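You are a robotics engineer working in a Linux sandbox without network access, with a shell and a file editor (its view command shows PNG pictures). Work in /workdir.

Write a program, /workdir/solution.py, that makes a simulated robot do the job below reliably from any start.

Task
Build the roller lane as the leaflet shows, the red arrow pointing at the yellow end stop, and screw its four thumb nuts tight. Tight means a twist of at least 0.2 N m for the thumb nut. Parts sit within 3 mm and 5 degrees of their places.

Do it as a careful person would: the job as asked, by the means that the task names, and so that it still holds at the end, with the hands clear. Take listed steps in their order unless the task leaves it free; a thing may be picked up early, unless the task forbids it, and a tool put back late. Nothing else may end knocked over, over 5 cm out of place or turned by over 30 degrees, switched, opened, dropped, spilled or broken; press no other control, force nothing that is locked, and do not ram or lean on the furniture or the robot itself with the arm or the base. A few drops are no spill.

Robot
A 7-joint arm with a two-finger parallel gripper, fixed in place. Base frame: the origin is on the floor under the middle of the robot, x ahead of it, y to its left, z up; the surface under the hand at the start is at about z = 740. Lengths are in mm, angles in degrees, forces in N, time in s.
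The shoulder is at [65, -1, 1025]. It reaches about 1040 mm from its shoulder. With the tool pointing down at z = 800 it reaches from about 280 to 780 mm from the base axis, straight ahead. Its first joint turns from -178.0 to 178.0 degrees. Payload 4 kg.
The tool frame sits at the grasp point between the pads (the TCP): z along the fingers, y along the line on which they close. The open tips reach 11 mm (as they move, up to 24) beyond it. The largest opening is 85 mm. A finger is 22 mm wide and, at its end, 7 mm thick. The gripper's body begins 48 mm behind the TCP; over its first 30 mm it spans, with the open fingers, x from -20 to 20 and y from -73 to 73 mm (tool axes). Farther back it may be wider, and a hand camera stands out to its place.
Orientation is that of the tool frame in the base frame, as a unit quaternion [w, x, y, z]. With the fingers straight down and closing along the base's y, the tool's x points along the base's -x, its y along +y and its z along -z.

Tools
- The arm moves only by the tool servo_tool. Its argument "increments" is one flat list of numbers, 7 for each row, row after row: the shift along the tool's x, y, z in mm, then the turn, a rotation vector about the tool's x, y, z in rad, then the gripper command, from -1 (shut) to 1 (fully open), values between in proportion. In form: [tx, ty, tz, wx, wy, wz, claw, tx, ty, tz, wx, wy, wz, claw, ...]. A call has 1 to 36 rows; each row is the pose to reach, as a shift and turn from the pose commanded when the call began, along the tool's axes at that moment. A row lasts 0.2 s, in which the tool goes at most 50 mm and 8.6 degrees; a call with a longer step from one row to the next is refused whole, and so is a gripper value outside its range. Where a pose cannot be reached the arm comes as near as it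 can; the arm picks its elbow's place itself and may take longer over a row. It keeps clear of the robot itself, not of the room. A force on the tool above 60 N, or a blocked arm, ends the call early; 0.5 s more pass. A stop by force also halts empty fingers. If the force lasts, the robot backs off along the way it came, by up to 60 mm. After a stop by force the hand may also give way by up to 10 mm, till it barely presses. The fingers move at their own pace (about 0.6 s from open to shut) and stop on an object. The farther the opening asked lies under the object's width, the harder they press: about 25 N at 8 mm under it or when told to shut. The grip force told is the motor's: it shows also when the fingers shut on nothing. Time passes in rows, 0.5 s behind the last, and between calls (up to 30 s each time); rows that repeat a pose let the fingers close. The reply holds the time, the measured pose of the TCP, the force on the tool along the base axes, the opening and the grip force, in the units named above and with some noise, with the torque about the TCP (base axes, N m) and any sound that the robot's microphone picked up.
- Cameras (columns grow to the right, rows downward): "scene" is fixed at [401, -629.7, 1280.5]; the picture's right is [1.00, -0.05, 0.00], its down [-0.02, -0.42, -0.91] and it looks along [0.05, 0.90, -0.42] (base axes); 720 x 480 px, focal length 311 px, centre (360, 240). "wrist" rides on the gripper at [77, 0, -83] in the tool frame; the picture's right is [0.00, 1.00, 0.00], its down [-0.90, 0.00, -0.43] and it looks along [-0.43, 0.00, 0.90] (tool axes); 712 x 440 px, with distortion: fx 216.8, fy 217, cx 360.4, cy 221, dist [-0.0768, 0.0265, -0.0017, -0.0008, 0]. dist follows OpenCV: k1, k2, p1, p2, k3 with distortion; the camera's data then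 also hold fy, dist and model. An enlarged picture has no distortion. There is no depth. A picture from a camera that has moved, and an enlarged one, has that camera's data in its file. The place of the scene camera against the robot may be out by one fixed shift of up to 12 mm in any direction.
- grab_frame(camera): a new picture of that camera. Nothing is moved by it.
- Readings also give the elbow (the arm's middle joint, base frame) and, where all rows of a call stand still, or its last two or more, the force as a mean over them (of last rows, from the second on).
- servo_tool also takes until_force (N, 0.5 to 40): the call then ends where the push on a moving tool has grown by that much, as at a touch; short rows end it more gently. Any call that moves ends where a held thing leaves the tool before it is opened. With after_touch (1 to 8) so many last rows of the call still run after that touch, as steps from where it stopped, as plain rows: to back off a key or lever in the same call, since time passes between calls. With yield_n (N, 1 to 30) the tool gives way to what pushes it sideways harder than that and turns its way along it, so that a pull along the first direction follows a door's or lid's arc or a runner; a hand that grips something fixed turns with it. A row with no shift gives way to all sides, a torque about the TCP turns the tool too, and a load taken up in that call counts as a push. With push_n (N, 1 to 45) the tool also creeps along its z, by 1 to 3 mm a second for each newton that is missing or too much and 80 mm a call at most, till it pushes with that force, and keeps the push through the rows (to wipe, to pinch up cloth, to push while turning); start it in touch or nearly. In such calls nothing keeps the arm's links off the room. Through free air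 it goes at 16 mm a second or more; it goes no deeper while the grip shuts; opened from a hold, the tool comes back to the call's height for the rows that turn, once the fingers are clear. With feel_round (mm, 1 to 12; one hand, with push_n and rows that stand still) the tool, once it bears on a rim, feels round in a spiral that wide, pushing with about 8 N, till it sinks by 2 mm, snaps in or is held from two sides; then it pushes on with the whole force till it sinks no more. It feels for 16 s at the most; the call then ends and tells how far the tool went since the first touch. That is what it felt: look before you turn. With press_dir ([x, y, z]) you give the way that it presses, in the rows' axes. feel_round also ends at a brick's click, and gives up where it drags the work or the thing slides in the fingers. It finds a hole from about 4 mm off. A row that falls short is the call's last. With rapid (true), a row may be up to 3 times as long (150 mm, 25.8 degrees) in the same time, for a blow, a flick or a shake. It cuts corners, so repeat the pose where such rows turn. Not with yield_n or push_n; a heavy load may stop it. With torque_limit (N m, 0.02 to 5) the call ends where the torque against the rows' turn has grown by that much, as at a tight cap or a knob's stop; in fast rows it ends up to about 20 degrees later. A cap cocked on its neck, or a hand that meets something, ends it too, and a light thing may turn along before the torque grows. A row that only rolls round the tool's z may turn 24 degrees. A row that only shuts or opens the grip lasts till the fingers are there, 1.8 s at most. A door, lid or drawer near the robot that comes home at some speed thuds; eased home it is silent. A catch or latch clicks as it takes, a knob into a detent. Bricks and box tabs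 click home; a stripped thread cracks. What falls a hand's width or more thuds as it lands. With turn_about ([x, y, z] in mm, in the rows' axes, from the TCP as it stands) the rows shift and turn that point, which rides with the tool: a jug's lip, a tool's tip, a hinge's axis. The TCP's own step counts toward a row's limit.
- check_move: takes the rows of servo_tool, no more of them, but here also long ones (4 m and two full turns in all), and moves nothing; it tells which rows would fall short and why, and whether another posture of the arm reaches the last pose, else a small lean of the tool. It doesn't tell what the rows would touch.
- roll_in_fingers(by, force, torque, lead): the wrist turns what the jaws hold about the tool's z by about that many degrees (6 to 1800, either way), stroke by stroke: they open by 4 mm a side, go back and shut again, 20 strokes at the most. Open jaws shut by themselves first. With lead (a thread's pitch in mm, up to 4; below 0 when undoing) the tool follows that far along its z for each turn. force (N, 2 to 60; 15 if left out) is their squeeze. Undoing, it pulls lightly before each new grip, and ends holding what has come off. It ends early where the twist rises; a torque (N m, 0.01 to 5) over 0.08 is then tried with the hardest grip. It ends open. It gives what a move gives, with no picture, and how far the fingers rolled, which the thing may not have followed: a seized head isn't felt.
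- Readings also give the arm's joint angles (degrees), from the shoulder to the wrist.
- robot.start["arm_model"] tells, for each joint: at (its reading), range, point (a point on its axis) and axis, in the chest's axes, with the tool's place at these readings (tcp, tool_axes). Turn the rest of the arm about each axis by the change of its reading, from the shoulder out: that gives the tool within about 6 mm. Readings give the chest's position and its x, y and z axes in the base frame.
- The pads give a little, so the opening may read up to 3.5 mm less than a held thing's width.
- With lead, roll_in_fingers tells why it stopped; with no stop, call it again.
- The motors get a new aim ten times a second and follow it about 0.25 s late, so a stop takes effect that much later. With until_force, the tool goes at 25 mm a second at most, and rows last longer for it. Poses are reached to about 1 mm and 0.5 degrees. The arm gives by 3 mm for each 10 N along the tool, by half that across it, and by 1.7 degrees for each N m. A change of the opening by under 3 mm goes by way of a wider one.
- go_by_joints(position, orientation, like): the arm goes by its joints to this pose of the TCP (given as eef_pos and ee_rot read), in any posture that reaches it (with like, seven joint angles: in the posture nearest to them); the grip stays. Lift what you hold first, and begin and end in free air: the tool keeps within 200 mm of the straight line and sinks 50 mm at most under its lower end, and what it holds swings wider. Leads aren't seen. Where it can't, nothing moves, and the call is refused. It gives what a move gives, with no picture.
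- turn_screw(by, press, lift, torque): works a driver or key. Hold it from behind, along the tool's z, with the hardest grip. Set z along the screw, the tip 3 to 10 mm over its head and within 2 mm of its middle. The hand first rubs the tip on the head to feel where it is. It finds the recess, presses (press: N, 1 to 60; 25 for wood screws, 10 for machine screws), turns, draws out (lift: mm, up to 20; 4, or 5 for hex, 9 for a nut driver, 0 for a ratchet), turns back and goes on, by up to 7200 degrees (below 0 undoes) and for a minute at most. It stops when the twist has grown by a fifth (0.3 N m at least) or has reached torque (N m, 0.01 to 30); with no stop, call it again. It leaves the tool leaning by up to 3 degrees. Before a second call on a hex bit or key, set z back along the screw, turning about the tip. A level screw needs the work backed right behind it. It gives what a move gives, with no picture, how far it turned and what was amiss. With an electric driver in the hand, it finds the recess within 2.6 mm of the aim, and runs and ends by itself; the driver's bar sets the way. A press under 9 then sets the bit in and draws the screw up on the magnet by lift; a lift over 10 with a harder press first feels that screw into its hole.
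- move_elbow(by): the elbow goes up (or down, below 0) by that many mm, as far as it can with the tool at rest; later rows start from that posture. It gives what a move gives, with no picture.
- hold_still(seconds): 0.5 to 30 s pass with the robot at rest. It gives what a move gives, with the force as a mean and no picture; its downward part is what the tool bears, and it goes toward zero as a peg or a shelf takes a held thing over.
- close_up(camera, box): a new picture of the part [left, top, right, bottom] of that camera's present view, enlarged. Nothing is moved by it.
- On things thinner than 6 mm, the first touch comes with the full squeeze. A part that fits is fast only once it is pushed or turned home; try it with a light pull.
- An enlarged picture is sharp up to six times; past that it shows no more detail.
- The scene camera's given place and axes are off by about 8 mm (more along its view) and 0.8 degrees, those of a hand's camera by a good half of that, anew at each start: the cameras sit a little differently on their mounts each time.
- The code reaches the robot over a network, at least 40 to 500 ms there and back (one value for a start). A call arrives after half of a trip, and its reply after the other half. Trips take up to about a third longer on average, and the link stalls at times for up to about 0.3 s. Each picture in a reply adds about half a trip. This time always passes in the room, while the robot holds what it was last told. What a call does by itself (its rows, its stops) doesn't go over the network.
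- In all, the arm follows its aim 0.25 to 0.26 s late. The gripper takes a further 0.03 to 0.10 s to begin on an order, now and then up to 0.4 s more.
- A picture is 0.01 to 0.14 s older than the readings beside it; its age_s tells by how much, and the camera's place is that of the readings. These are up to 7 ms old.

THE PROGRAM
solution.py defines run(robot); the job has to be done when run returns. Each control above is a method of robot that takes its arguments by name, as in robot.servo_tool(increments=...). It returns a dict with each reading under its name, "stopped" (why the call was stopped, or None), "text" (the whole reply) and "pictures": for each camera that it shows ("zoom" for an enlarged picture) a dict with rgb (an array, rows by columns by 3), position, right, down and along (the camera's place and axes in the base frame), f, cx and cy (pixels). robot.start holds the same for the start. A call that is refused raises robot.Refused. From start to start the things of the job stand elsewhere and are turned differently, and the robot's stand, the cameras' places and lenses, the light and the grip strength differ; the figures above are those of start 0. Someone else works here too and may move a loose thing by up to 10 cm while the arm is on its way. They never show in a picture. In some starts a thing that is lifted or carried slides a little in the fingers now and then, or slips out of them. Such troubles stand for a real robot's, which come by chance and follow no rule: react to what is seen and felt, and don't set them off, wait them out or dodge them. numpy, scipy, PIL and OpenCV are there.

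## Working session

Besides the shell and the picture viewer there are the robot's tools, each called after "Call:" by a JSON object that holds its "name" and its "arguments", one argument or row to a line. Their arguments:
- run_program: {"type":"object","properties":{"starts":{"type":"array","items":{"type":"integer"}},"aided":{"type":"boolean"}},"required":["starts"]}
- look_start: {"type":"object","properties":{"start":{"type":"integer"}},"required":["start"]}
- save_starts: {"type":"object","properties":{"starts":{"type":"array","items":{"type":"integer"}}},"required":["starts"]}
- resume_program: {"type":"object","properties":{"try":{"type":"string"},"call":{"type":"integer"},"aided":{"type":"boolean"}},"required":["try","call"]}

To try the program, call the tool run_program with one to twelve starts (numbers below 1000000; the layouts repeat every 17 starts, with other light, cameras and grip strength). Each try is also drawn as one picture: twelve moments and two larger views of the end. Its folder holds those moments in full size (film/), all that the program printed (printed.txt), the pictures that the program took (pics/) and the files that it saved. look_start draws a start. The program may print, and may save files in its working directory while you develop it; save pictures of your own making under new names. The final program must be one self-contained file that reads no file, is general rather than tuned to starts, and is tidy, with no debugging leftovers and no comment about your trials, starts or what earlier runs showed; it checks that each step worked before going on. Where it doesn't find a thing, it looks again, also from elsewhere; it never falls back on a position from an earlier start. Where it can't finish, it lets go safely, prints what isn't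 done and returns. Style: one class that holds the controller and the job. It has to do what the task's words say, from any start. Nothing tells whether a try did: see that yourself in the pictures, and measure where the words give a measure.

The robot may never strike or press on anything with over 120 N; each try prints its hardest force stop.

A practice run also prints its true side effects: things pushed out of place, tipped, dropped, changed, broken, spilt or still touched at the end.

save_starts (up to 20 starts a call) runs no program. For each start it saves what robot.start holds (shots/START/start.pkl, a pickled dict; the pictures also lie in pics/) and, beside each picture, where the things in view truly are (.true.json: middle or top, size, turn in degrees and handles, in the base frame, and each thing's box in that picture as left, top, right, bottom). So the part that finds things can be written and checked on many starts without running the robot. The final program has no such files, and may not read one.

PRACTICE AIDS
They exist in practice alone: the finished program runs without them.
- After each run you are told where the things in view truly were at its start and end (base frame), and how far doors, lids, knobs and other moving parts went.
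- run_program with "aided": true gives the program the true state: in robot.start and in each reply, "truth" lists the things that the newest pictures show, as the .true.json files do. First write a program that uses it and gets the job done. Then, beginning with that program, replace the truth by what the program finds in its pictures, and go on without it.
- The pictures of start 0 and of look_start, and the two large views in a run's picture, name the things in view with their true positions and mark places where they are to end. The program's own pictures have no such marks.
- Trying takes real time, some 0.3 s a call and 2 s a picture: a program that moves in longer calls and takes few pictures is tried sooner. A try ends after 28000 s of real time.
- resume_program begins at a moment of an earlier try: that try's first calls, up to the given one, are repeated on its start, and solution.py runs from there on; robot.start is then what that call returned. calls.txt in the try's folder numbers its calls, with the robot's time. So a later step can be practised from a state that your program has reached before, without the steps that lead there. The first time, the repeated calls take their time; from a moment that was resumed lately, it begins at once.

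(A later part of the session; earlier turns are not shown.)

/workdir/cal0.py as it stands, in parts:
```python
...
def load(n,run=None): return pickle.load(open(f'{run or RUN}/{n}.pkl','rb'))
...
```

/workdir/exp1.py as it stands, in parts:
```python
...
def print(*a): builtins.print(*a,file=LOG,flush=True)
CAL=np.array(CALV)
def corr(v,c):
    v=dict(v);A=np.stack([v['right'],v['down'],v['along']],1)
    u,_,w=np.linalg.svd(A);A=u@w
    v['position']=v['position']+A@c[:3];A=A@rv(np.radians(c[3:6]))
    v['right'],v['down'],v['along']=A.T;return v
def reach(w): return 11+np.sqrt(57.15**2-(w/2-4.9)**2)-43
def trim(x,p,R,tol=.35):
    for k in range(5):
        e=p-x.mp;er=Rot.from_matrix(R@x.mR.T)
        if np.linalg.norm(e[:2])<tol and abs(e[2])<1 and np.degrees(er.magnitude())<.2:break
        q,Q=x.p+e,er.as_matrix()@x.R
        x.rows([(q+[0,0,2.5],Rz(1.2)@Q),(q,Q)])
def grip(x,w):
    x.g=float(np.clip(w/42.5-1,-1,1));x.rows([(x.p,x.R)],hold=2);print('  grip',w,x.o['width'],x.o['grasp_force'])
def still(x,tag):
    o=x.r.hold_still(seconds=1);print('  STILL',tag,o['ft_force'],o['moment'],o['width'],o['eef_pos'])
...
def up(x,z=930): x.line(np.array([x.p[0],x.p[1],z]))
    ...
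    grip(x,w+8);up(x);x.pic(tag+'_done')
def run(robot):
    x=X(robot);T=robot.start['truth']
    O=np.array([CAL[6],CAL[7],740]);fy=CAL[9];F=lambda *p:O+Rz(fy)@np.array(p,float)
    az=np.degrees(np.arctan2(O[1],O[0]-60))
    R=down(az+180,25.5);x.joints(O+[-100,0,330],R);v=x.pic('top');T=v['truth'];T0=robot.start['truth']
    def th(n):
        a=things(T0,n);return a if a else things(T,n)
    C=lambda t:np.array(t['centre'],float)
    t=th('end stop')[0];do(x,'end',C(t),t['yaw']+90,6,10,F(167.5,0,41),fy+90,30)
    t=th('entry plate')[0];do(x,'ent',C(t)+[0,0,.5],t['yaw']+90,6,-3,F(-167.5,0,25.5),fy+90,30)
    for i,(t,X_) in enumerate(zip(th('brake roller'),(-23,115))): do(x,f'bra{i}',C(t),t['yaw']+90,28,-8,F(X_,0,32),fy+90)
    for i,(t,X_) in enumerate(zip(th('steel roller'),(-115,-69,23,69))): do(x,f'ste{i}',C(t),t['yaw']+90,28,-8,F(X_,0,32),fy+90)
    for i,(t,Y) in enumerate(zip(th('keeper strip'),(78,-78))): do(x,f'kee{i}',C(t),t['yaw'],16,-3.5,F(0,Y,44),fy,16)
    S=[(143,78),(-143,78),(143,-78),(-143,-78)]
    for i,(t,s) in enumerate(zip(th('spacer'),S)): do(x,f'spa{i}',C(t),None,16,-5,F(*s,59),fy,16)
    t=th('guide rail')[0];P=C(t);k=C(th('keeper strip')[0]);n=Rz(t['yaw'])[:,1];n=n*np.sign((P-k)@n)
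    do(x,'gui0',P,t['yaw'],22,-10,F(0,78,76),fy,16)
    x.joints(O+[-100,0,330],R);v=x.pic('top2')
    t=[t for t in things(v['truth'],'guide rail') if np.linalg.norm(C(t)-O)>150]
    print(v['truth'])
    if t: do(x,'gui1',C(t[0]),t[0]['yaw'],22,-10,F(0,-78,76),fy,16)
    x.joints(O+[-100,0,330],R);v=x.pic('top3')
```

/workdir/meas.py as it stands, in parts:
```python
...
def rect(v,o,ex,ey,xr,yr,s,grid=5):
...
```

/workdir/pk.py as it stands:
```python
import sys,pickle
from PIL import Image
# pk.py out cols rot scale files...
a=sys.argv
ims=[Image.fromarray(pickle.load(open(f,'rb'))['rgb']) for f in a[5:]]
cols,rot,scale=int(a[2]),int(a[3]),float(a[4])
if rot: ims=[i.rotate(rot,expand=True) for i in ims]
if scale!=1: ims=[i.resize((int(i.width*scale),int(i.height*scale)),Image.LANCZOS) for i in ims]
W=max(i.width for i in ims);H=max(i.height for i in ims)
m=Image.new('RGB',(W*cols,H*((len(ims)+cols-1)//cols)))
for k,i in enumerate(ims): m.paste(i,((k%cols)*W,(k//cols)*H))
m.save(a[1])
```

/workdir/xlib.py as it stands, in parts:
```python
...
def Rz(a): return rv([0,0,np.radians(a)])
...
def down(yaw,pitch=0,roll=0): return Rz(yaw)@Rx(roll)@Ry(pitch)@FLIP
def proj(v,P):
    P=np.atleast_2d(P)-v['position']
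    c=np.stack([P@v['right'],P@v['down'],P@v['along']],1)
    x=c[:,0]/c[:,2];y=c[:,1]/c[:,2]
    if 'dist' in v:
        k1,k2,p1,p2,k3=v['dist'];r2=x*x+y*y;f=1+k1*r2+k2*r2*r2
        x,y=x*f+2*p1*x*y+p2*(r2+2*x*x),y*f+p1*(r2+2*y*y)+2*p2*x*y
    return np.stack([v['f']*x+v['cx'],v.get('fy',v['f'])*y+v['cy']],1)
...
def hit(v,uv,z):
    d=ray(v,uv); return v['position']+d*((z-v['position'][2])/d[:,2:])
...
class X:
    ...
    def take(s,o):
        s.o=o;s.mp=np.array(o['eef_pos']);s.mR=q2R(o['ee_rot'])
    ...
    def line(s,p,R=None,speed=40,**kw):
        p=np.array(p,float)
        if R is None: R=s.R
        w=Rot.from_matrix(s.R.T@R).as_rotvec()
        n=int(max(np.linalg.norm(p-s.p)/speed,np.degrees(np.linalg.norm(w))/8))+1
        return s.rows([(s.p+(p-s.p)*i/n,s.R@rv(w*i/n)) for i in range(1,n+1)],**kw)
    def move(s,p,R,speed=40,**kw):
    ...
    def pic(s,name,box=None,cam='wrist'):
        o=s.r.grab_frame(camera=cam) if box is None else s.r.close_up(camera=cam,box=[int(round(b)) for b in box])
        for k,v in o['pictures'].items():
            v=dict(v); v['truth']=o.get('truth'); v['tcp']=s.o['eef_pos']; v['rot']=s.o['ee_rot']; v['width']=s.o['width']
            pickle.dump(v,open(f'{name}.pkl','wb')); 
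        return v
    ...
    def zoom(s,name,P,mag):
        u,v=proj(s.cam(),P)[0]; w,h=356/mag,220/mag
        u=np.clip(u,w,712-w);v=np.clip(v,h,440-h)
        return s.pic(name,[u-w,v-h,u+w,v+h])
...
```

View /workdir/pics/a.png

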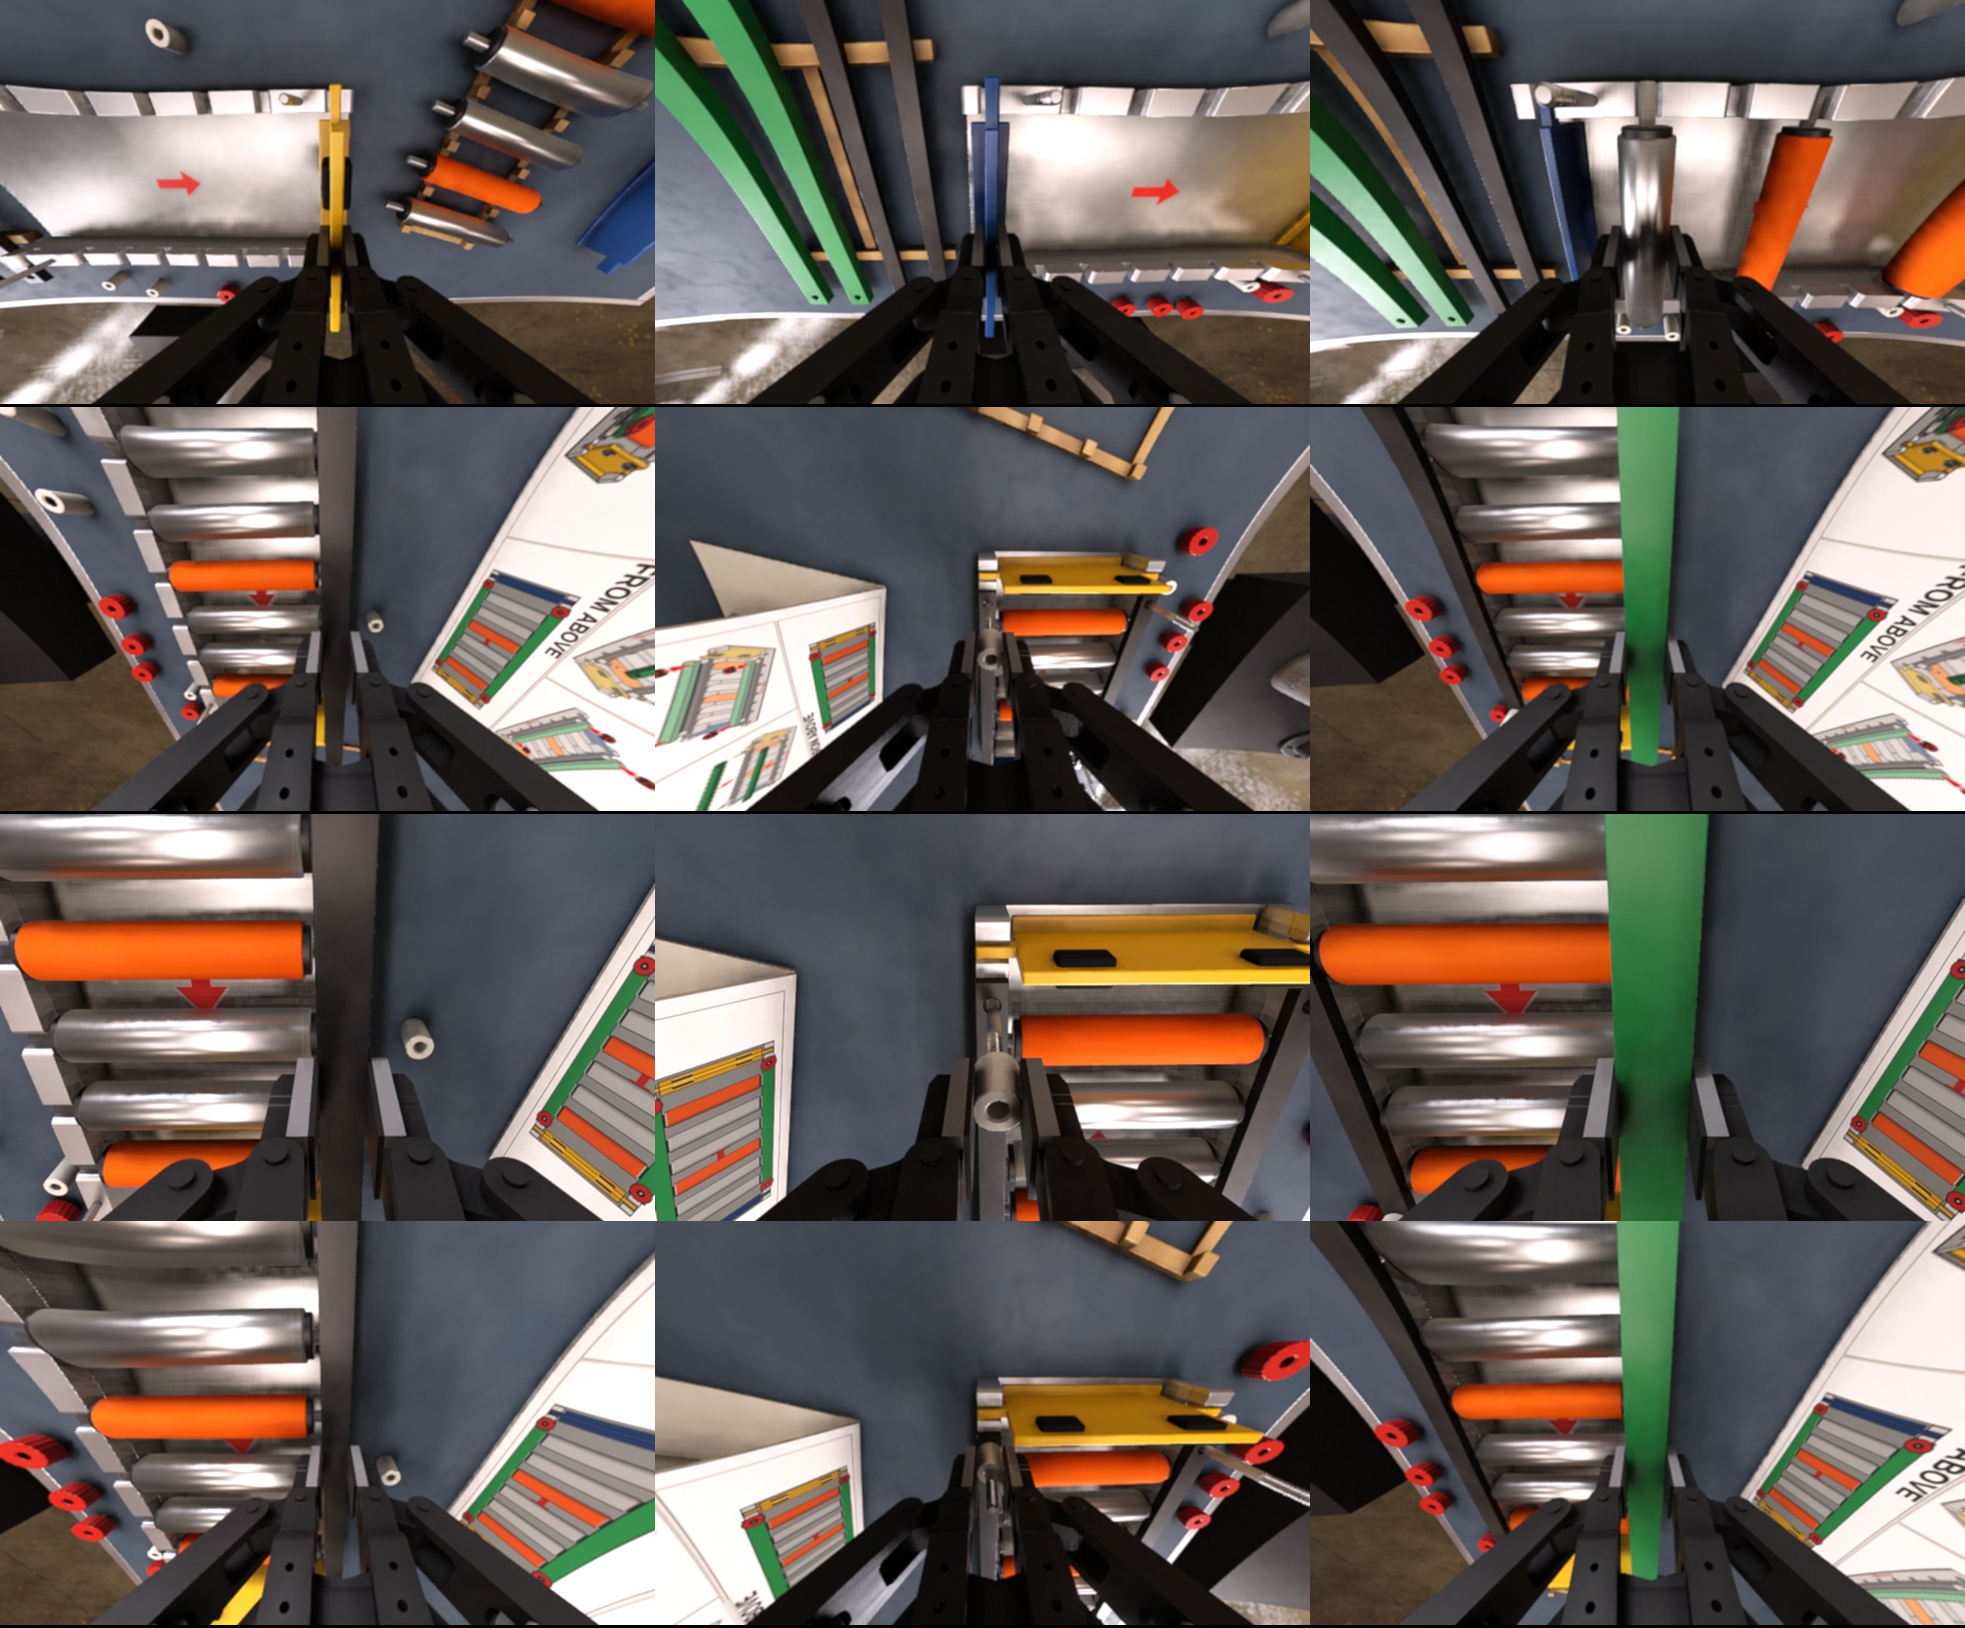

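```bash
cd /workdir && tail -3 runs/008_start4/calls.txt | cut -c1-150
python - <<'E'
import re
s=open('exp1.py').read()
s=s[:s.index('def run')]
s+='''
def run(robot):
    x=X(robot);x.g=1
    O=np.array([CAL[6],CAL[7]+.5,740]);fy=CAL[9];F=lambda *p:O+Rz(fy)@np.array(p,float)
    x.line(x.p+[0,0,3]);v=corr(x.pic('top'),CAL)
    def blobs(v,z):
        im=v['rgb'].astype(np.float32);m=((im[...,0]>1.8*im[...,1])&(im[...,2]>.7*im[...,1])&(im[...,0]>60)).astype(np.uint8)
        m=cv2.morphologyEx(m,cv2.MORPH_CLOSE,np.ones((3,3)))
        n,l,st,c=cv2.connectedComponentsWithStats(m);return [hit(v,c[i],z)[0] for i in range(1,n) if st[i,4]>40]
    x.move(np.array([420,-40,960.]),down(180,0));v=corr(x.pic('top2'),CAL)
    N=[p for p in blobs(v,750) if p[0]<365];print(N)
    for i,(P,s,lead) in enumerate(zip(N,[(143,78),(-143,78)],(1.,1.))):
        R=down(180,0);x.g=1;x.move(np.array([P[0]-60,P[1],880]),R);v=corr(x.zoom(f'nutz{i}',P,4),CAL)
        im=v['rgb'].astype(np.float32);m=((im[...,0]>1.6*im[...,1])&(im[...,0]>50)).astype(np.uint8)
        cs,h=cv2.findContours(m,cv2.RETR_EXTERNAL,cv2.CHAIN_APPROX_NONE)
        c=min((c for c in cs if cv2.contourArea(c)>3000),key=lambda c:np.linalg.norm(hit(v,c[:,0].mean(0),750)[0]-P))
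        W=hit(v,c[:,0],752)[:,:2];(cx,cy),r=cv2.minEnclosingCircle(W.astype(np.float32));P=np.array([cx,cy,748]);print('nut',P,r)
        off=np.array([0,0,-4+reach(26)]);x.g=40/42.5-1
        x.line(P+off+[0,0,30]);trim(x,P+off+[0,0,30],R,.5);x.line(x.p-[0,0,30],speed=15);grip(x,0);held=x.mp-P;print('held',held);up(x);x.pic(f'nut{i}_hand',[267,166,445,276])
        Q=F(*s,90);x.move(np.array([*(Q+held)[:2],930]),R);x.line(Q+held+[0,0,18]);trim(x,Q+held+[0,0,18],R,.5);x.pic(f'nut{i}_over',[267,166,445,276])
        for k in range(2):
            o=x.line(x.p-[0,0,15],speed=3,until_force=5,hold=0);print('PLACED',x.mp-(Q+held));still(x,'down')
        x.pic(f'nut{i}_down',[267,166,445,276])
        for k in range(6):
            o=x.r.roll_in_fingers(by=720 if k==0 else 1800,force=15,torque=.3,lead=lead);x.take(o);x.p,x.R=x.mp,x.mR;print('ROLL',x.mp-(Q+held),o['stopped'],list(o),o['text']);x.pic(f'nut{i}_roll{k}',[267,166,445,276])
            if o['stopped'] or 'twist' in o['text'] and k>1:break
        grip(x,40);up(x);x.move(np.array([*Q[:2],900])+[60,0,0],down(180,-20));x.zoom(f'nut{i}_done',Q,4)
'''
open('exp2.py','w').write(s)
E
(cat xlib.py; python -c "
import numpy as np;print('CALV=',np.load('cal4.npy').tolist())"; cat exp2.py) > solution.py
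```

```text
495 656.3 s grab_frame
496 657.2 s go_by_joints
497 657.3 s grab_frame
```

Call:
{"name": "resume_program", "arguments": {
  "try": "008_start4",
  "call": 496,
  "aided": true
}}

```text
start 4: the program crashed; ended at 894 s after 42 calls; force stops 0; side effects: lane keeper is still touched; picture: runs/009_start4/film.png
truly, at the start (base frame, mm): lane frame middle [463.0, 16.0, 787.0], turned -89.0 degrees; steel roller middle [566.0, -335.0, 760.0], turned -17.0 degrees; steel roller middle [422.0, -291.0, 760.0], turned -17.0 degrees; brake roller middle [470.0, -306.0, 760.0], turned -17.0 degrees; steel roller middle [661.0, -365.0, 760.0], turned -17.0 degrees; steel roller middle [518.0, -321.0, 760.0], turned -17.0 degrees; brake roller middle [613.0, -350.0, 760.0], turned -17.0 degrees; end stop middle [400.0, 477.0, 775.0], turned 75.0 degrees; entry plate middle [442.0, -502.0, 759.0], turned 88.0 degrees; spacer middle [589.0, -21.0, 751.0], turned 49.0 degrees; spacer middle [346.0, -136.0, 751.0], turned 16.0 degrees; keeper strip middle [481.0, 239.0, 756.0], turned 2.0 degrees; guide rail middle [478.0, 339.0, 758.0], turned 2.0 degrees; spacer middle [319.0, 152.0, 751.0], turned -139.0 degrees; spacer middle [306.0, 97.0, 751.0], turned -49.0 degrees; keeper strip middle [479.0, 287.0, 756.0], turned 2.0 degrees
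truly, at the end (base frame, mm): lane frame middle [463.0, 16.0, 787.0], turned -89.0 degrees; steel roller middle [463.0, 131.0, 772.0], turned 91.0 degrees; steel roller middle [463.0, 84.0, 772.0], turned 90.0 degrees; brake roller middle [461.0, 38.0, 772.0], turned 91.0 degrees; steel roller middle [464.0, -8.0, 772.0], turned 91.0 degrees; steel roller middle [462.0, -54.0, 772.0], turned 91.0 degrees; brake roller middle [464.0, -100.0, 772.0], turned 91.0 degrees; end stop middle [465.0, -153.0, 780.0], turned 91.0 degrees; entry plate middle [461.0, 184.0, 764.0], turned 91.0 degrees; keeper strip middle [541.0, 16.0, 784.0], turned 91.0 degrees; guide rail middle [542.0, 16.0, 816.0], turned 91.0 degrees; spacer middle [386.0, -128.0, 799.0], turned 92.0 degrees; spacer middle [340.0, 4.0, 751.0], turned -31.0 degrees; keeper strip middle [385.0, 15.0, 784.0], turned 91.0 degrees; guide rail middle [476.0, 391.0, 758.0], turned 2.0 degrees; thumb nut middle [295.0, -4.0, 748.0], turned -70.0 degrees
Traceback (most recent call last):
  File "solution.py", line 172, in run
    x.line(P+off+[0,0,30]);trim(x,P+off+[0,0,30],R,.5);x.line(x.p-[0,0,30],speed=15);grip(x,0);held=x.mp-P;print('held',held);up(x);x.pic(f'nut{i}_hand',[267,166,445,276])
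                           ~~~~^^^^^^^^^^^^^^^^^^^^^^^
  File "solution.py", line 121, in trim
    x.rows([(q+[0,0,2.5],Rz(1.2)@Q),(q,Q)])
    ~~~~~~^^^^^^^^^^^^^^^^^^^^^^^^^^^^^^^^^
  File "solution.py", line 57, in rows
    o=s.r.servo_tool(increments=[float(x) for x in rows],**kw);s.take(o)
Refused: row 1 steps farther than a row can; nothing moved
```

```bash
cd /workdir/runs/009_start4 && sed 's/  */ /g' log.txt | grep -vE "^(ee_rot|eef_pos|width|grasp_force|elbow|joints allow|chest|joint angles)" | cut -c1-330 | head -90; ls
```

```text
mv [ 362.9 15.7 1072.7] err [-0.3 -0.4 0.4] [-0.03 -0. 0.11] None [0.0, -0.2, -1.1] 85.4 [2.4, -19.1, -0.3, 122.0, 0.1, 51.4, -0.6] 657.1
mv [420. -40. 960.] err [-0.2 -0.1 -2.7] [0.34 0.11 0.11] None [0.3, 0.1, 0.7] 85.4 [-1.9, 13.2, 5.9, 109.1, -1.9, 57.9, 8.8] 659.1
[array([ 325.37, -183.41, 750. ]), array([293.66, -3.34, 750. ]), array([293.8 , -56.65, 750. ]), array([ 286.85, -103.27, 750. ])]
mv [ 265.4 -183.4 880. ] err [-1.77 -0.29 0.2 ] [0.11 0.23 0.11] None [-0.1, -0.1, 0.2] 85.4 [-29.0, 11.1, 15.4, 131.3, -4.6, 38.3, 47.9] 661.5
nut [ 325.71 -183.25 748. ] 14.095893859863281
mv [ 325.7 -183.3 798.6] err [ 0.49 0.35 -0.47] [0.11 0.34 0.11] None [-0.1, 0.0, -0.5] 40.3 [-26.9, 28.2, 10.2, 128.5, -11.5, 24.4, 46.6] 663.0
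mv [ 325.2 -183.6 799. ] err [ 0.19 -0.59 0.35] [-0.11 0.11 -0.12] None [0.5, -0.6, 0.5] 40.3 [-27.1, 27.8, 10.2, 129.0, -11.6, 23.8, 46.5] 664.3
mv [ 325.5 -182.7 798.2] err [-0.32 -1.04 0.58] [-0. 0.23 0.23] None [-1.4, 0.0, 0.6] 40.3 [-27.3, 28.0, 10.0, 128.7, -11.4, 24.2, 46.9] 665.5
mv [ 326. -182.2 798. ] err [-0.92 -1.18 -0.19] [0.12 0.34 0. ] None [-0.3, 0.2, 0.4] 40.3 [-27.3, 28.1, 10.0, 128.8, -11.6, 24.0, 46.6] 666.7
mv [ 326.6 -182.1 798.8] err [-0.93 -0.53 1.03] [-0.23 0. 0.23] None [-0.3, 0.9, 0.3] 40.3 [-27.1, 27.6, 10.0, 129.2, -11.5, 23.5, 46.6] 668.0
mv [ 326.6 -182.7 797.5] err [-1.63 -1.27 -0.14] [-0.11 0.12 0. ] None [0.3, -0.1, -0.4] 40.3 [-27.5, 28.2, 9.9, 128.8, -11.6, 23.9, 46.7] 669.2
mv [ 326.6 -182.7 767.5] err [-1.63 -1.37 0.36] [-0.11 0.12 0. ] None [-0.1, 0.2, 0.5] 40.3 [-29.5, 33.0, 7.4, 129.8, -13.2, 17.9, 48.0] 670.6
mv [ 326.6 -182.7 767.5] err [-1.73 -1.37 0.46] [-0.11 0.12 0. ] None [0.0, -0.6, 1.0] 27.1 [-29.5, 33.0, 7.4, 129.8, -13.2, 17.9, 48.0] 672.0
 grip 0 27.1 38.2
held [-0.81 -0.85 20. ]
mv [ 326.6 -182.7 930. ] err [-0.43 0.03 2.1 ] [-0.11 0.12 0. ] None [-0.9, 0.0, -0.1] 27.1 [-22.2, 10.6, 14.6, 118.4, -3.4, 51.4, 38.5] 673.8
mv [ 541.7 -127.5 930. ] err [ 0.43 0.23 -1.3 ] [ 0.11 -0. -0.23] None [1.1, -0.4, -0.4] 27.1 [-7.3, 31.6, 12.4, 86.3, -7.3, 62.9, 20.9] 676.2
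mv [ 541.7 -127.5 868. ] err [ 1.13 -1.57 -1.2 ] [ 0.11 0.11 -0.23] None [0.4, 0.2, -0.9] 27.1 [-8.0, 36.2, 11.4, 90.9, -8.4, 53.7, 22.0] 677.5
mv [ 540.5 -126. 869.2] err [ 0.45 -0.25 -0.3 ] [ 0.11 0.23 -0. ] None [-0.1, -0.7, 0.0] 27.1 [-7.8, 35.8, 11.3, 91.3, -8.2, 53.7, 22.0] 678.7
mv [ 541.2 -127.3 868.3] err [ 0.58 -1.72 -0.5 ] [0.11 0.34 0.23] None [0.0, 1.5, -0.4] 27.1 [-8.0, 36.1, 11.3, 91.1, -8.2, 53.7, 22.3] 679.9
mv [ 541.1 -125.8 868.5] err [ 0.31 -1.5 0.6 ] [-0.11 0.23 -0.11] None [-0.1, -0.2, 0.0] 27.1 [-7.7, 35.7, 11.4, 91.4, -8.1, 53.5, 21.6] 681.1
mv [ 541.4 -126. 867.4] err [-0.87 -0.17 0.5 ] [-0.34 0.11 0.23] None [-0.4, 0.2, 0.5] 27.1 [-7.7, 35.7, 11.3, 91.7, -8.0, 53.2, 21.9] 682.4
mv [ 542.5 -127.4 867.5] err [ 0.56 -1.35 -0.4 ] [ 0.12 0. -0.11] None [0.1, -0.1, 0.2] 27.1 [-8.5, 36.2, 11.0, 90.9, -8.7, 53.8, 22.2] 683.6
mv [ 542.5 -127.4 852.5] err [-0.24 -0.55 9.6 ] [ 0.12 0. -0.11] stopped in row 5: the force on the tool changed by as much as was asked; the commanded pose now lies on the row's line, as far along as the tool got [0.1, 0.9, -0.3] 27.1 [-8.5, 36.5, 10.9, 91.4, -8.8, 53.0, 22.3] 685.4
time: 685.4
ft_force: [0.1, 0.9, -0.3]
moment: [0.0, 0.03, -0.03]
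stopped in row 5: the force on the tool changed by as much as was asked; the commanded pose now lies on the row's line, as far along as the tool got
PLACED [ 0.63 -0.37 12.1 ]
 STILL down [-0.8, 0.7, 0.2] [0.03, 0.0, 0.01] 27.1 [542.5, -127.9, 862.2]
mv [ 542.3 -127.9 847.1] err [ 0.1 0. 15.1] [0. 0. 0.] stopped in row 3: the force on the tool changed by as much as was asked; the commanded pose now lies on the row's line, as far along as the tool got [-0.1, -0.1, 0.1] 27.1 [-8.5, 36.5, 10.9, 91.4, -8.7, 53.0, 22.2] 688.2
time: 688.2
ft_force: [-0.1, -0.1, 0.1]
moment: [0.0, 0.01, -0.01]
stopped in row 3: the force on the tool changed by as much as was asked; the commanded pose now lies on the row's line, as far along as the tool got
PLACED [ 0.73 -0.37 12.2 ]
 STILL down [-0.3, -0.3, -0.3] [0.01, 0.0, 0.02] 27.1 [542.4, -127.8, 862.2]
ROLL [ 0.73 0.93 11. ] None ['stopped', 'text', 'time', 'eef_pos', 'ee_rot', 'ft_force', 'mean force', 'moment', 'width', 'grasp_force', 'joint angles', 'elbow', 'chest position', 'chest axes', 'fingers rolled', 'strokes', 'truth', 'pictures'] time: 738.5
ft_force: [0.4, 0.5, -0.2]
mean force: [0.12, 0.01, -0.1]
moment: [0.01, 0.03, 0.03]
fingers rolled: 720.0
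strokes: 5
ROLL [1.13 1.13 9.1 ] None ['stopped', 'text', 'time', 'eef_pos', 'ee_rot', 'ft_force', 'mean force', 'moment', 'width', 'grasp_force', 'joint angles', 'elbow', 'chest position', 'chest axes', 'fingers rolled', 'strokes', 'truth', 'pictures'] time: 810.6
ft_force: [-0.8, -0.6, 0.2]
mean force: [0.18, 0.13, -0.05]
moment: [0.0, -0.03, -0.01]
fingers rolled: 940.0
strokes: 6
ROLL [1.03 1.03 7.3 ] the twist at the wrist rose to the torque asked for ['stopped', 'text', 'time', 'eef_pos', 'ee_rot', 'ft_force', 'mean force', 'moment', 'width', 'grasp_force', 'joint angles', 'elbow', 'chest position', 'chest axes', 'fingers rolled', 'strokes', 'truth', 'pictures'] time: 885.7
ft_force: [-0.3, 0.4, -0.2]
mean force: [0.02, 0.15, 0.01]
moment: [0.02, 0.02, 0.0]
fingers rolled: 733.0
strokes: 7
stopped: the twist at the wrist rose to the torque asked for
mv [ 542.7 -126.5 857.3] err [0. 0. 0.] [0. 0. 0.] None [0.1, -0.1, 0.5] 40.0 [-4.3, 36.6, 16.1, 93.1, -11.7, 51.0, -37.1] 887.1
 grip 40 40.0 0.0
mv [ 542.7 -126.5 930. ] err [-2.1 -1.8 -1.8] [0. 0. 0.] None [-0.7, 0.6, -0.1] 40.0 [-3.6, 31.1, 17.5, 88.0, -9.7, 61.3, -38.4] 888.3
mv [ 602.5 -126.7 900. ] err [-0.38 0.98 -0.1 ] [0.04 0.15 0.23] None [-0.2, 0.1, 0.1] 40.0 [-9.9, 56.9, 3.4, 44.7, 1.4, 98.1, 12.5] 891.0
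NOT OK [233.66 -3.34 880. ] [ -1.1 -1.18 0. 145.72 0. 35.46 1.1 ]
nut [385.57 59.04 748. ] 54.088138580322266
mv [385.6 59. 798.6] err [ 9.53 -8.64 10.83] [-1.04 -1.7 0.07] None [12.7, -9.7, 17.5] 41.4 [7.2, 37.2, 0.0, 107.6, -1.6, 53.5, -6.1] 894.2
time: 894.2
ft_force: [12.7, -9.7, 17.5]
moment: [-0.44, -0.23, 0.12]
calls.txt
film
film.png
log.txt
nut0_done.pkl
nut0_down.pkl
nut0_hand.pkl
nut0_over.pkl
nut0_roll0.pkl
nut0_roll1.pkl
nut0_roll2.pkl
nutz0.pkl
nutz1.pkl
pics
printed.txt
solution.py
top.pkl
top2.pkl
```

```bash
cd /workdir && R=runs/009_start4 && python pk.py pics/a.png 3 0 0.9 $R/{nutz0,nut0_hand,nut0_over,nut0_down,nut0_roll0,nut0_roll1,nut0_roll2,nut0_done,top2}.pkl; grep -B6 -A16 "PLACED gui0" runs/008_start4/log.txt | sed 's/  */ /g' | cut -c1-200 | grep -E "^mv|STILL|force|moment"; python -c "
import pickle
for r,n in (('008_start4','gui0_over'),('008_start4','gui0_down'),('008_start4','gui0_done'),('008_start4','top3'),('009_start4','top'),('009_start4','nut0_over'),('009_start4','nut0_down'),('009_start4','nut0_roll0'),('009_start4','nut0_roll1'),('009_start4','nut0_roll2'),('009_start4','nut0_done')):
    t=pickle.load(open(f'runs/{r}/{n}.pkl','rb'))['truth'];t=t['things'] if isinstance(t,dict) else t
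    print(n,[{k:v for k,v in x.items() if k not in('box','handles')} for x in t if x['name'] in('guide rail','thumb nut')])
"
```

```text
stopped in row 7: the force on the tool changed by as much as was asked; the commanded pose now lies on the row's line, as far along as the tool got
ft_force: [0.1, -0.5, 0.8]
moment: [0.26, 0.01, 0.06]
grasp_force: 37.6
stopped in row 7: the force on the tool changed by as much as was asked; the commanded pose now lies on the row's line, as far along as the tool got
 STILL down [0.0, 2.6, 0.6] [-0.07, -0.04, 0.01] 21.9 [541.2, 16.3, 839.7]
mv [541.3 16.4 839.7] err [ 0.7 -0.9 0. ] [0. 0. 0.] None [0.9, -0.2, 0.1] 30.0 [-11.0, 38.5, -19.7, 95.7, 16.1, 48.4, 75.1] 649.8
mv [541.3 16.4 930. ] err [-1.4 0.8 -0.4] [0. 0. 0.] None [0.5, 0.6, -0.9] 30.0 [-12.5, 31.2, -22.3, 89.5, 12.8, 61.6, 77.7] 651.2
gui0_over [{'name': 'guide rail', 'centre': [541.0, 15.0, 848.0], 'size': [310.0, 22.0, 12.0], 'yaw': 91.0, 'tilt': 0, 'foot_top_z': [842.0, 855.0]}]
gui0_down [{'name': 'guide rail', 'centre': [541.0, 15.0, 824.0], 'size': [310.0, 22.0, 12.0], 'yaw': 91.0, 'tilt': 0, 'foot_top_z': [818.0, 830.0]}]
gui0_done [{'name': 'guide rail', 'centre': [541.0, 15.0, 824.0], 'size': [310.0, 22.0, 12.0], 'yaw': 91.0, 'tilt': 0, 'foot_top_z': [818.0, 830.0]}]
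top3 [{'name': 'guide rail', 'centre': [541.0, 15.0, 824.0], 'size': [310.0, 22.0, 12.0], 'yaw': 91.0, 'tilt': 0, 'foot_top_z': [818.0, 830.0]}]
top [{'name': 'guide rail', 'centre': [542.0, 16.0, 816.0], 'size': [310.0, 22.0, 12.0], 'yaw': 91.0, 'tilt': 0, 'foot_top_z': [810.0, 822.0]}]
nut0_over [{'name': 'guide rail', 'centre': [542.0, 16.0, 816.0], 'size': [310.0, 22.0, 12.0], 'yaw': 91.0, 'tilt': 0, 'foot_top_z': [810.0, 822.0]}]
nut0_down [{'name': 'guide rail', 'centre': [542.0, 16.0, 816.0], 'size': [310.0, 22.0, 12.0], 'yaw': 91.0, 'tilt': 0, 'foot_top_z': [810.0, 822.0]}]
nut0_roll0 [{'name': 'guide rail', 'centre': [542.0, 16.0, 816.0], 'size': [310.0, 22.0, 12.0], 'yaw': 91.0, 'tilt': 0, 'foot_top_z': [810.0, 822.0]}]
nut0_roll1 [{'name': 'guide rail', 'centre': [542.0, 16.0, 816.0], 'size': [310.0, 22.0, 12.0], 'yaw': 91.0, 'tilt': 0, 'foot_top_z': [810.0, 822.0]}]
nut0_roll2 [{'name': 'guide rail', 'centre': [542.0, 16.0, 816.0], 'size': [310.0, 22.0, 12.0], 'yaw': 91.0, 'tilt': 0, 'foot_top_z': [810.0, 822.0]}]
nut0_done [{'name': 'guide rail', 'centre': [542.0, 16.0, 816.0], 'size': [310.0, 22.0, 12.0], 'yaw': 91.0, 'tilt': 0, 'foot_top_z': [810.0, 822.0]}]
```

View /workdir/pics/a.png

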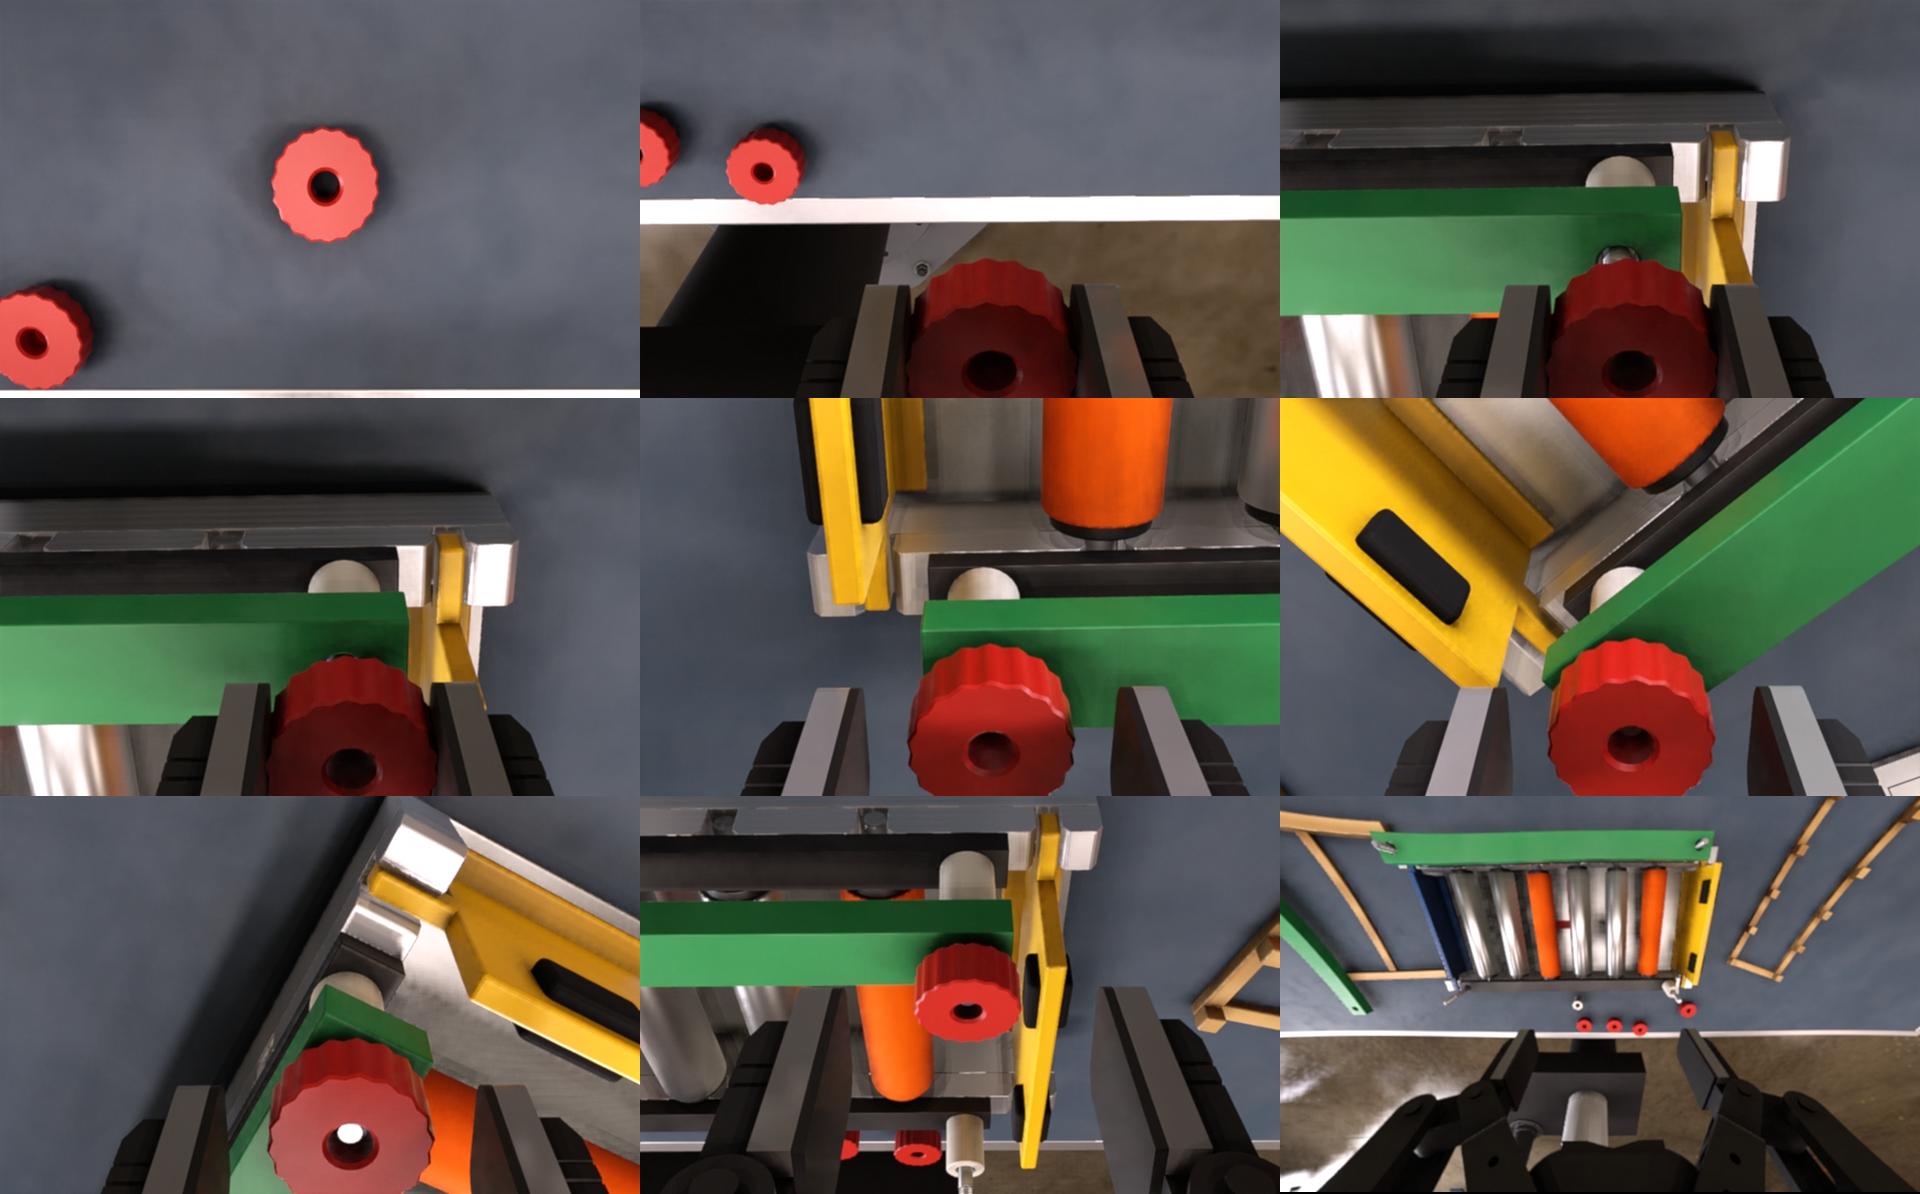

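```bash
cd /workdir && ls -la --time-style=full-iso runs/009_start4/*.pkl | cut -c30- | awk '{print $3,$5}' | sort | cut -c1-8,19-; cat > /tmp/m.py <<'E'
import sys;sys.path.insert(0,'/workdir')
from cal0 import *
c=np.load('cal4.npy');ims=[]
for n in ('nut0_down','nut0_roll0','nut0_roll1','nut0_roll2','nut0_done'):
    v=corr(load(n,'runs/009_start4'),c);im=v['rgb'].copy()
    S=np.array([c[6],c[7]+.5,740])+Rz(c[9])@[143,78,0]
    for z in range(80,114,2):
        u,w=proj(v,S+[0,0,z])[0];cv2.line(im,(int(u)-(8 if z%10 else 30),int(w)),(int(u)+(8 if z%10 else 30),int(w)),(0,255,255),1)
        if z%10==0:cv2.putText(im,str(z),(int(u)+32,int(w)+4),0,.4,(0,255,255))
    u,w=proj(v,S+[0,0,98])[0].astype(int);im=cv2.copyMakeBorder(im,200,200,0,0,0)[w+200-130:w+200+100,u-120:u+120]
    ims.append(cv2.resize(im,None,fx=1.6,fy=1.6))
cv2.imwrite('pics/a.png',np.hstack(ims)[...,::-1])
E
python /tmp/m.py
```

```text
03:47:25 runs/009_start4/top.pkl
03:47:29 runs/009_start4/top2.pkl
03:47:32 runs/009_start4/nutz0.pkl
03:47:43 runs/009_start4/nut0_hand.pkl
03:47:57 runs/009_start4/nut0_over.pkl
03:48:15 runs/009_start4/nut0_down.pkl
03:50:02 runs/009_start4/nut0_roll0.pkl
03:52:38 runs/009_start4/nut0_roll1.pkl
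03:55:46 runs/009_start4/nut0_roll2.pkl
03:55:50 runs/009_start4/nut0_done.pkl
03:55:51 runs/009_start4/nutz1.pkl
```

View /workdir/pics/a.png

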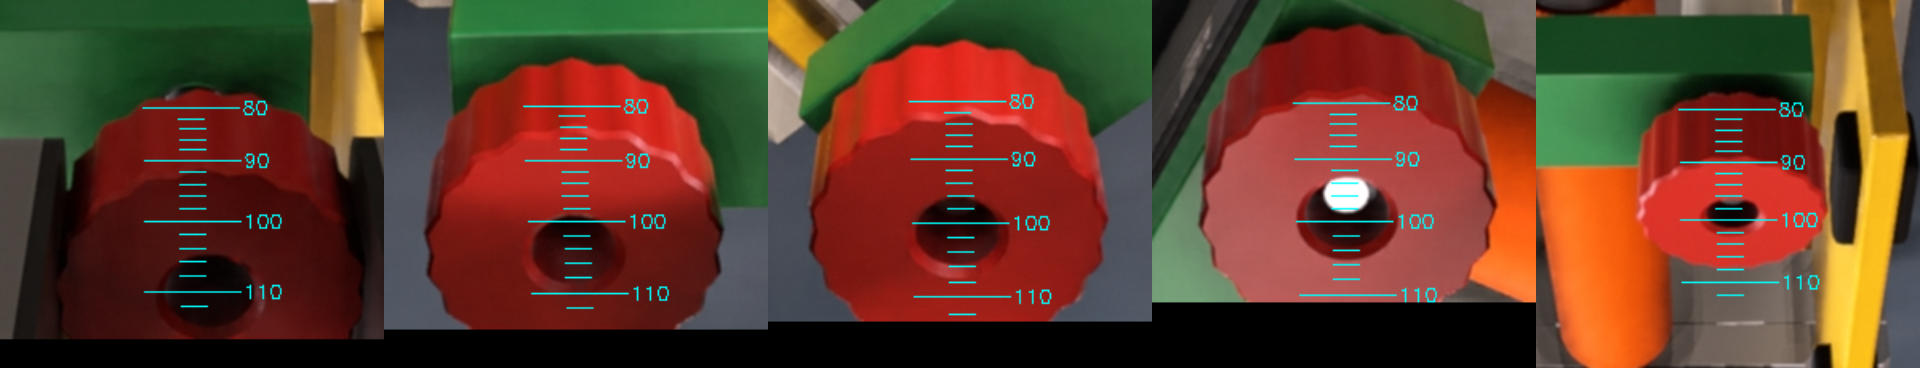

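```bash
cd /workdir
python - <<'E'
import pickle
s=pickle.load(open('shots/4/start.pkl','rb'));am=s['arm_model']
print([j['range'] for j in (am['joints'] if 'joints' in am else [])] or am)
E
grep "joints allow" runs/008_start4/log.txt | head -20 | cut -c44- | tr '\n' ' '; grep "^joint angles" runs/008_start4/log.txt | awk '{print $NF}' | tr '\n' ' '
cat > /tmp/m.py <<'E'
import sys;sys.path.insert(0,'/workdir')
from meas import *
ims=[];ex,ey,ez=RF.T
for n,run in (('fr5',None),('fr7',None),('fr8',None),('fr0',None),('spa0_pre','runs/008_start4'),('spa0_overz','runs/008_start4'),('kee0_done','runs/008_start4'),('spa0_done','runs/008_start4')):
    v=corr(load(n,run),c);best=None
    for sx,sy in((143,78),(-143,78),(143,-78),(-143,-78)):
        S=O+RF@[sx,sy,0];u=proj(v,[S+[0,0,780],S+[0,0,835]])
        if (u>5).all() and (u<[707,435]).all():
            L=np.linalg.norm(u[0]-u[1])
            if best is None or L>best[0]:best=(L,S)
    if best:
        S=best[1];d=v['position']-S;d[2]=0;h=np.cross([0,0,1],d/np.linalg.norm(d))
        ims.append(rect(v,S+[0,0,740],h,ez,(-11,11),(36,100),10,0))
        for z in range(40,100,10):cv2.putText(ims[-1],f'{z}-',(0,int((100-z)*10)+4),0,.45,(0,255,255))
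cv2.imwrite('pics/a.png',np.hstack(ims)[...,::-1])
E
python /tmp/m.py
```

```text
{'at': [-12.19, 15.47, -45.35, 102.5, 11.91, 66.94, 143.17], 'range': [[-175.0, 175.0], [-126.0, 126.0], [-175.0, 175.0], [2.0, 145.0], [-175.0, 175.0], [-117.0, 117.0], [-175.0, 175.0]], 'point': [[60.0, 0.0, -128.4], [58.9, -5.3, 0.0], [112.4, -23.3, 202.8], [163.9, -29.9, 406.7], [314.1, 90.4, 326.3], [392.0, 148.9, 284.9], [391.9, 149.1, 117.4]], 'axis': [[0.0, 0.0, 1.0], [0.2111, 0.9775, 0.0], [-0.2607, 0.0563, -0.9638], [-0.5219, 0.8317, 0.1898], [-0.7366, -0.5515, 0.3915], [-0.5994, 0.8004, -0.0001], [-0.0003, 0.0, 1.0]], 'slides': [False, False, False, False, False, False, False], 'tcp': [392.0, 149.1, -24.6], 'tool_axes': [[-1.0, 0.0001, -0.0003], [0.0001, 1.0, 0.0], [0.0003, 0.0, -1.0]]}
[260.0, -210.0] [260.0, -210.0] [210.0, -260.0] [230.0, -240.0] [230.0, -240.0] [250.0, -220.0] [250.0, -220.0] [220.0, -250.0] [220.0, -250.0] [220.0, -250.0] [220.0, -250.0] [250.0, -240.0] [250.0, -240.0] [250.0, -230.0] [250.0, -230.0] [320.0, -140.0] [320.0, -140.0] [330.0, -160.0] [330.0, -160.0] [150.0, -300.0] 11.6] 11.6] -34.9] -14.4] -14.4] 5.4] 5.4] -26.8] -26.8] -19.8] -19.8] -6.9] -6.9] 1.3] 1.3] 65.4] 65.4] 61.8] 61.8] -64.8] -64.8] 57.3] 57.3] -56.5] -56.5] 52.2] 52.2] 75.0] 75.0] 
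```

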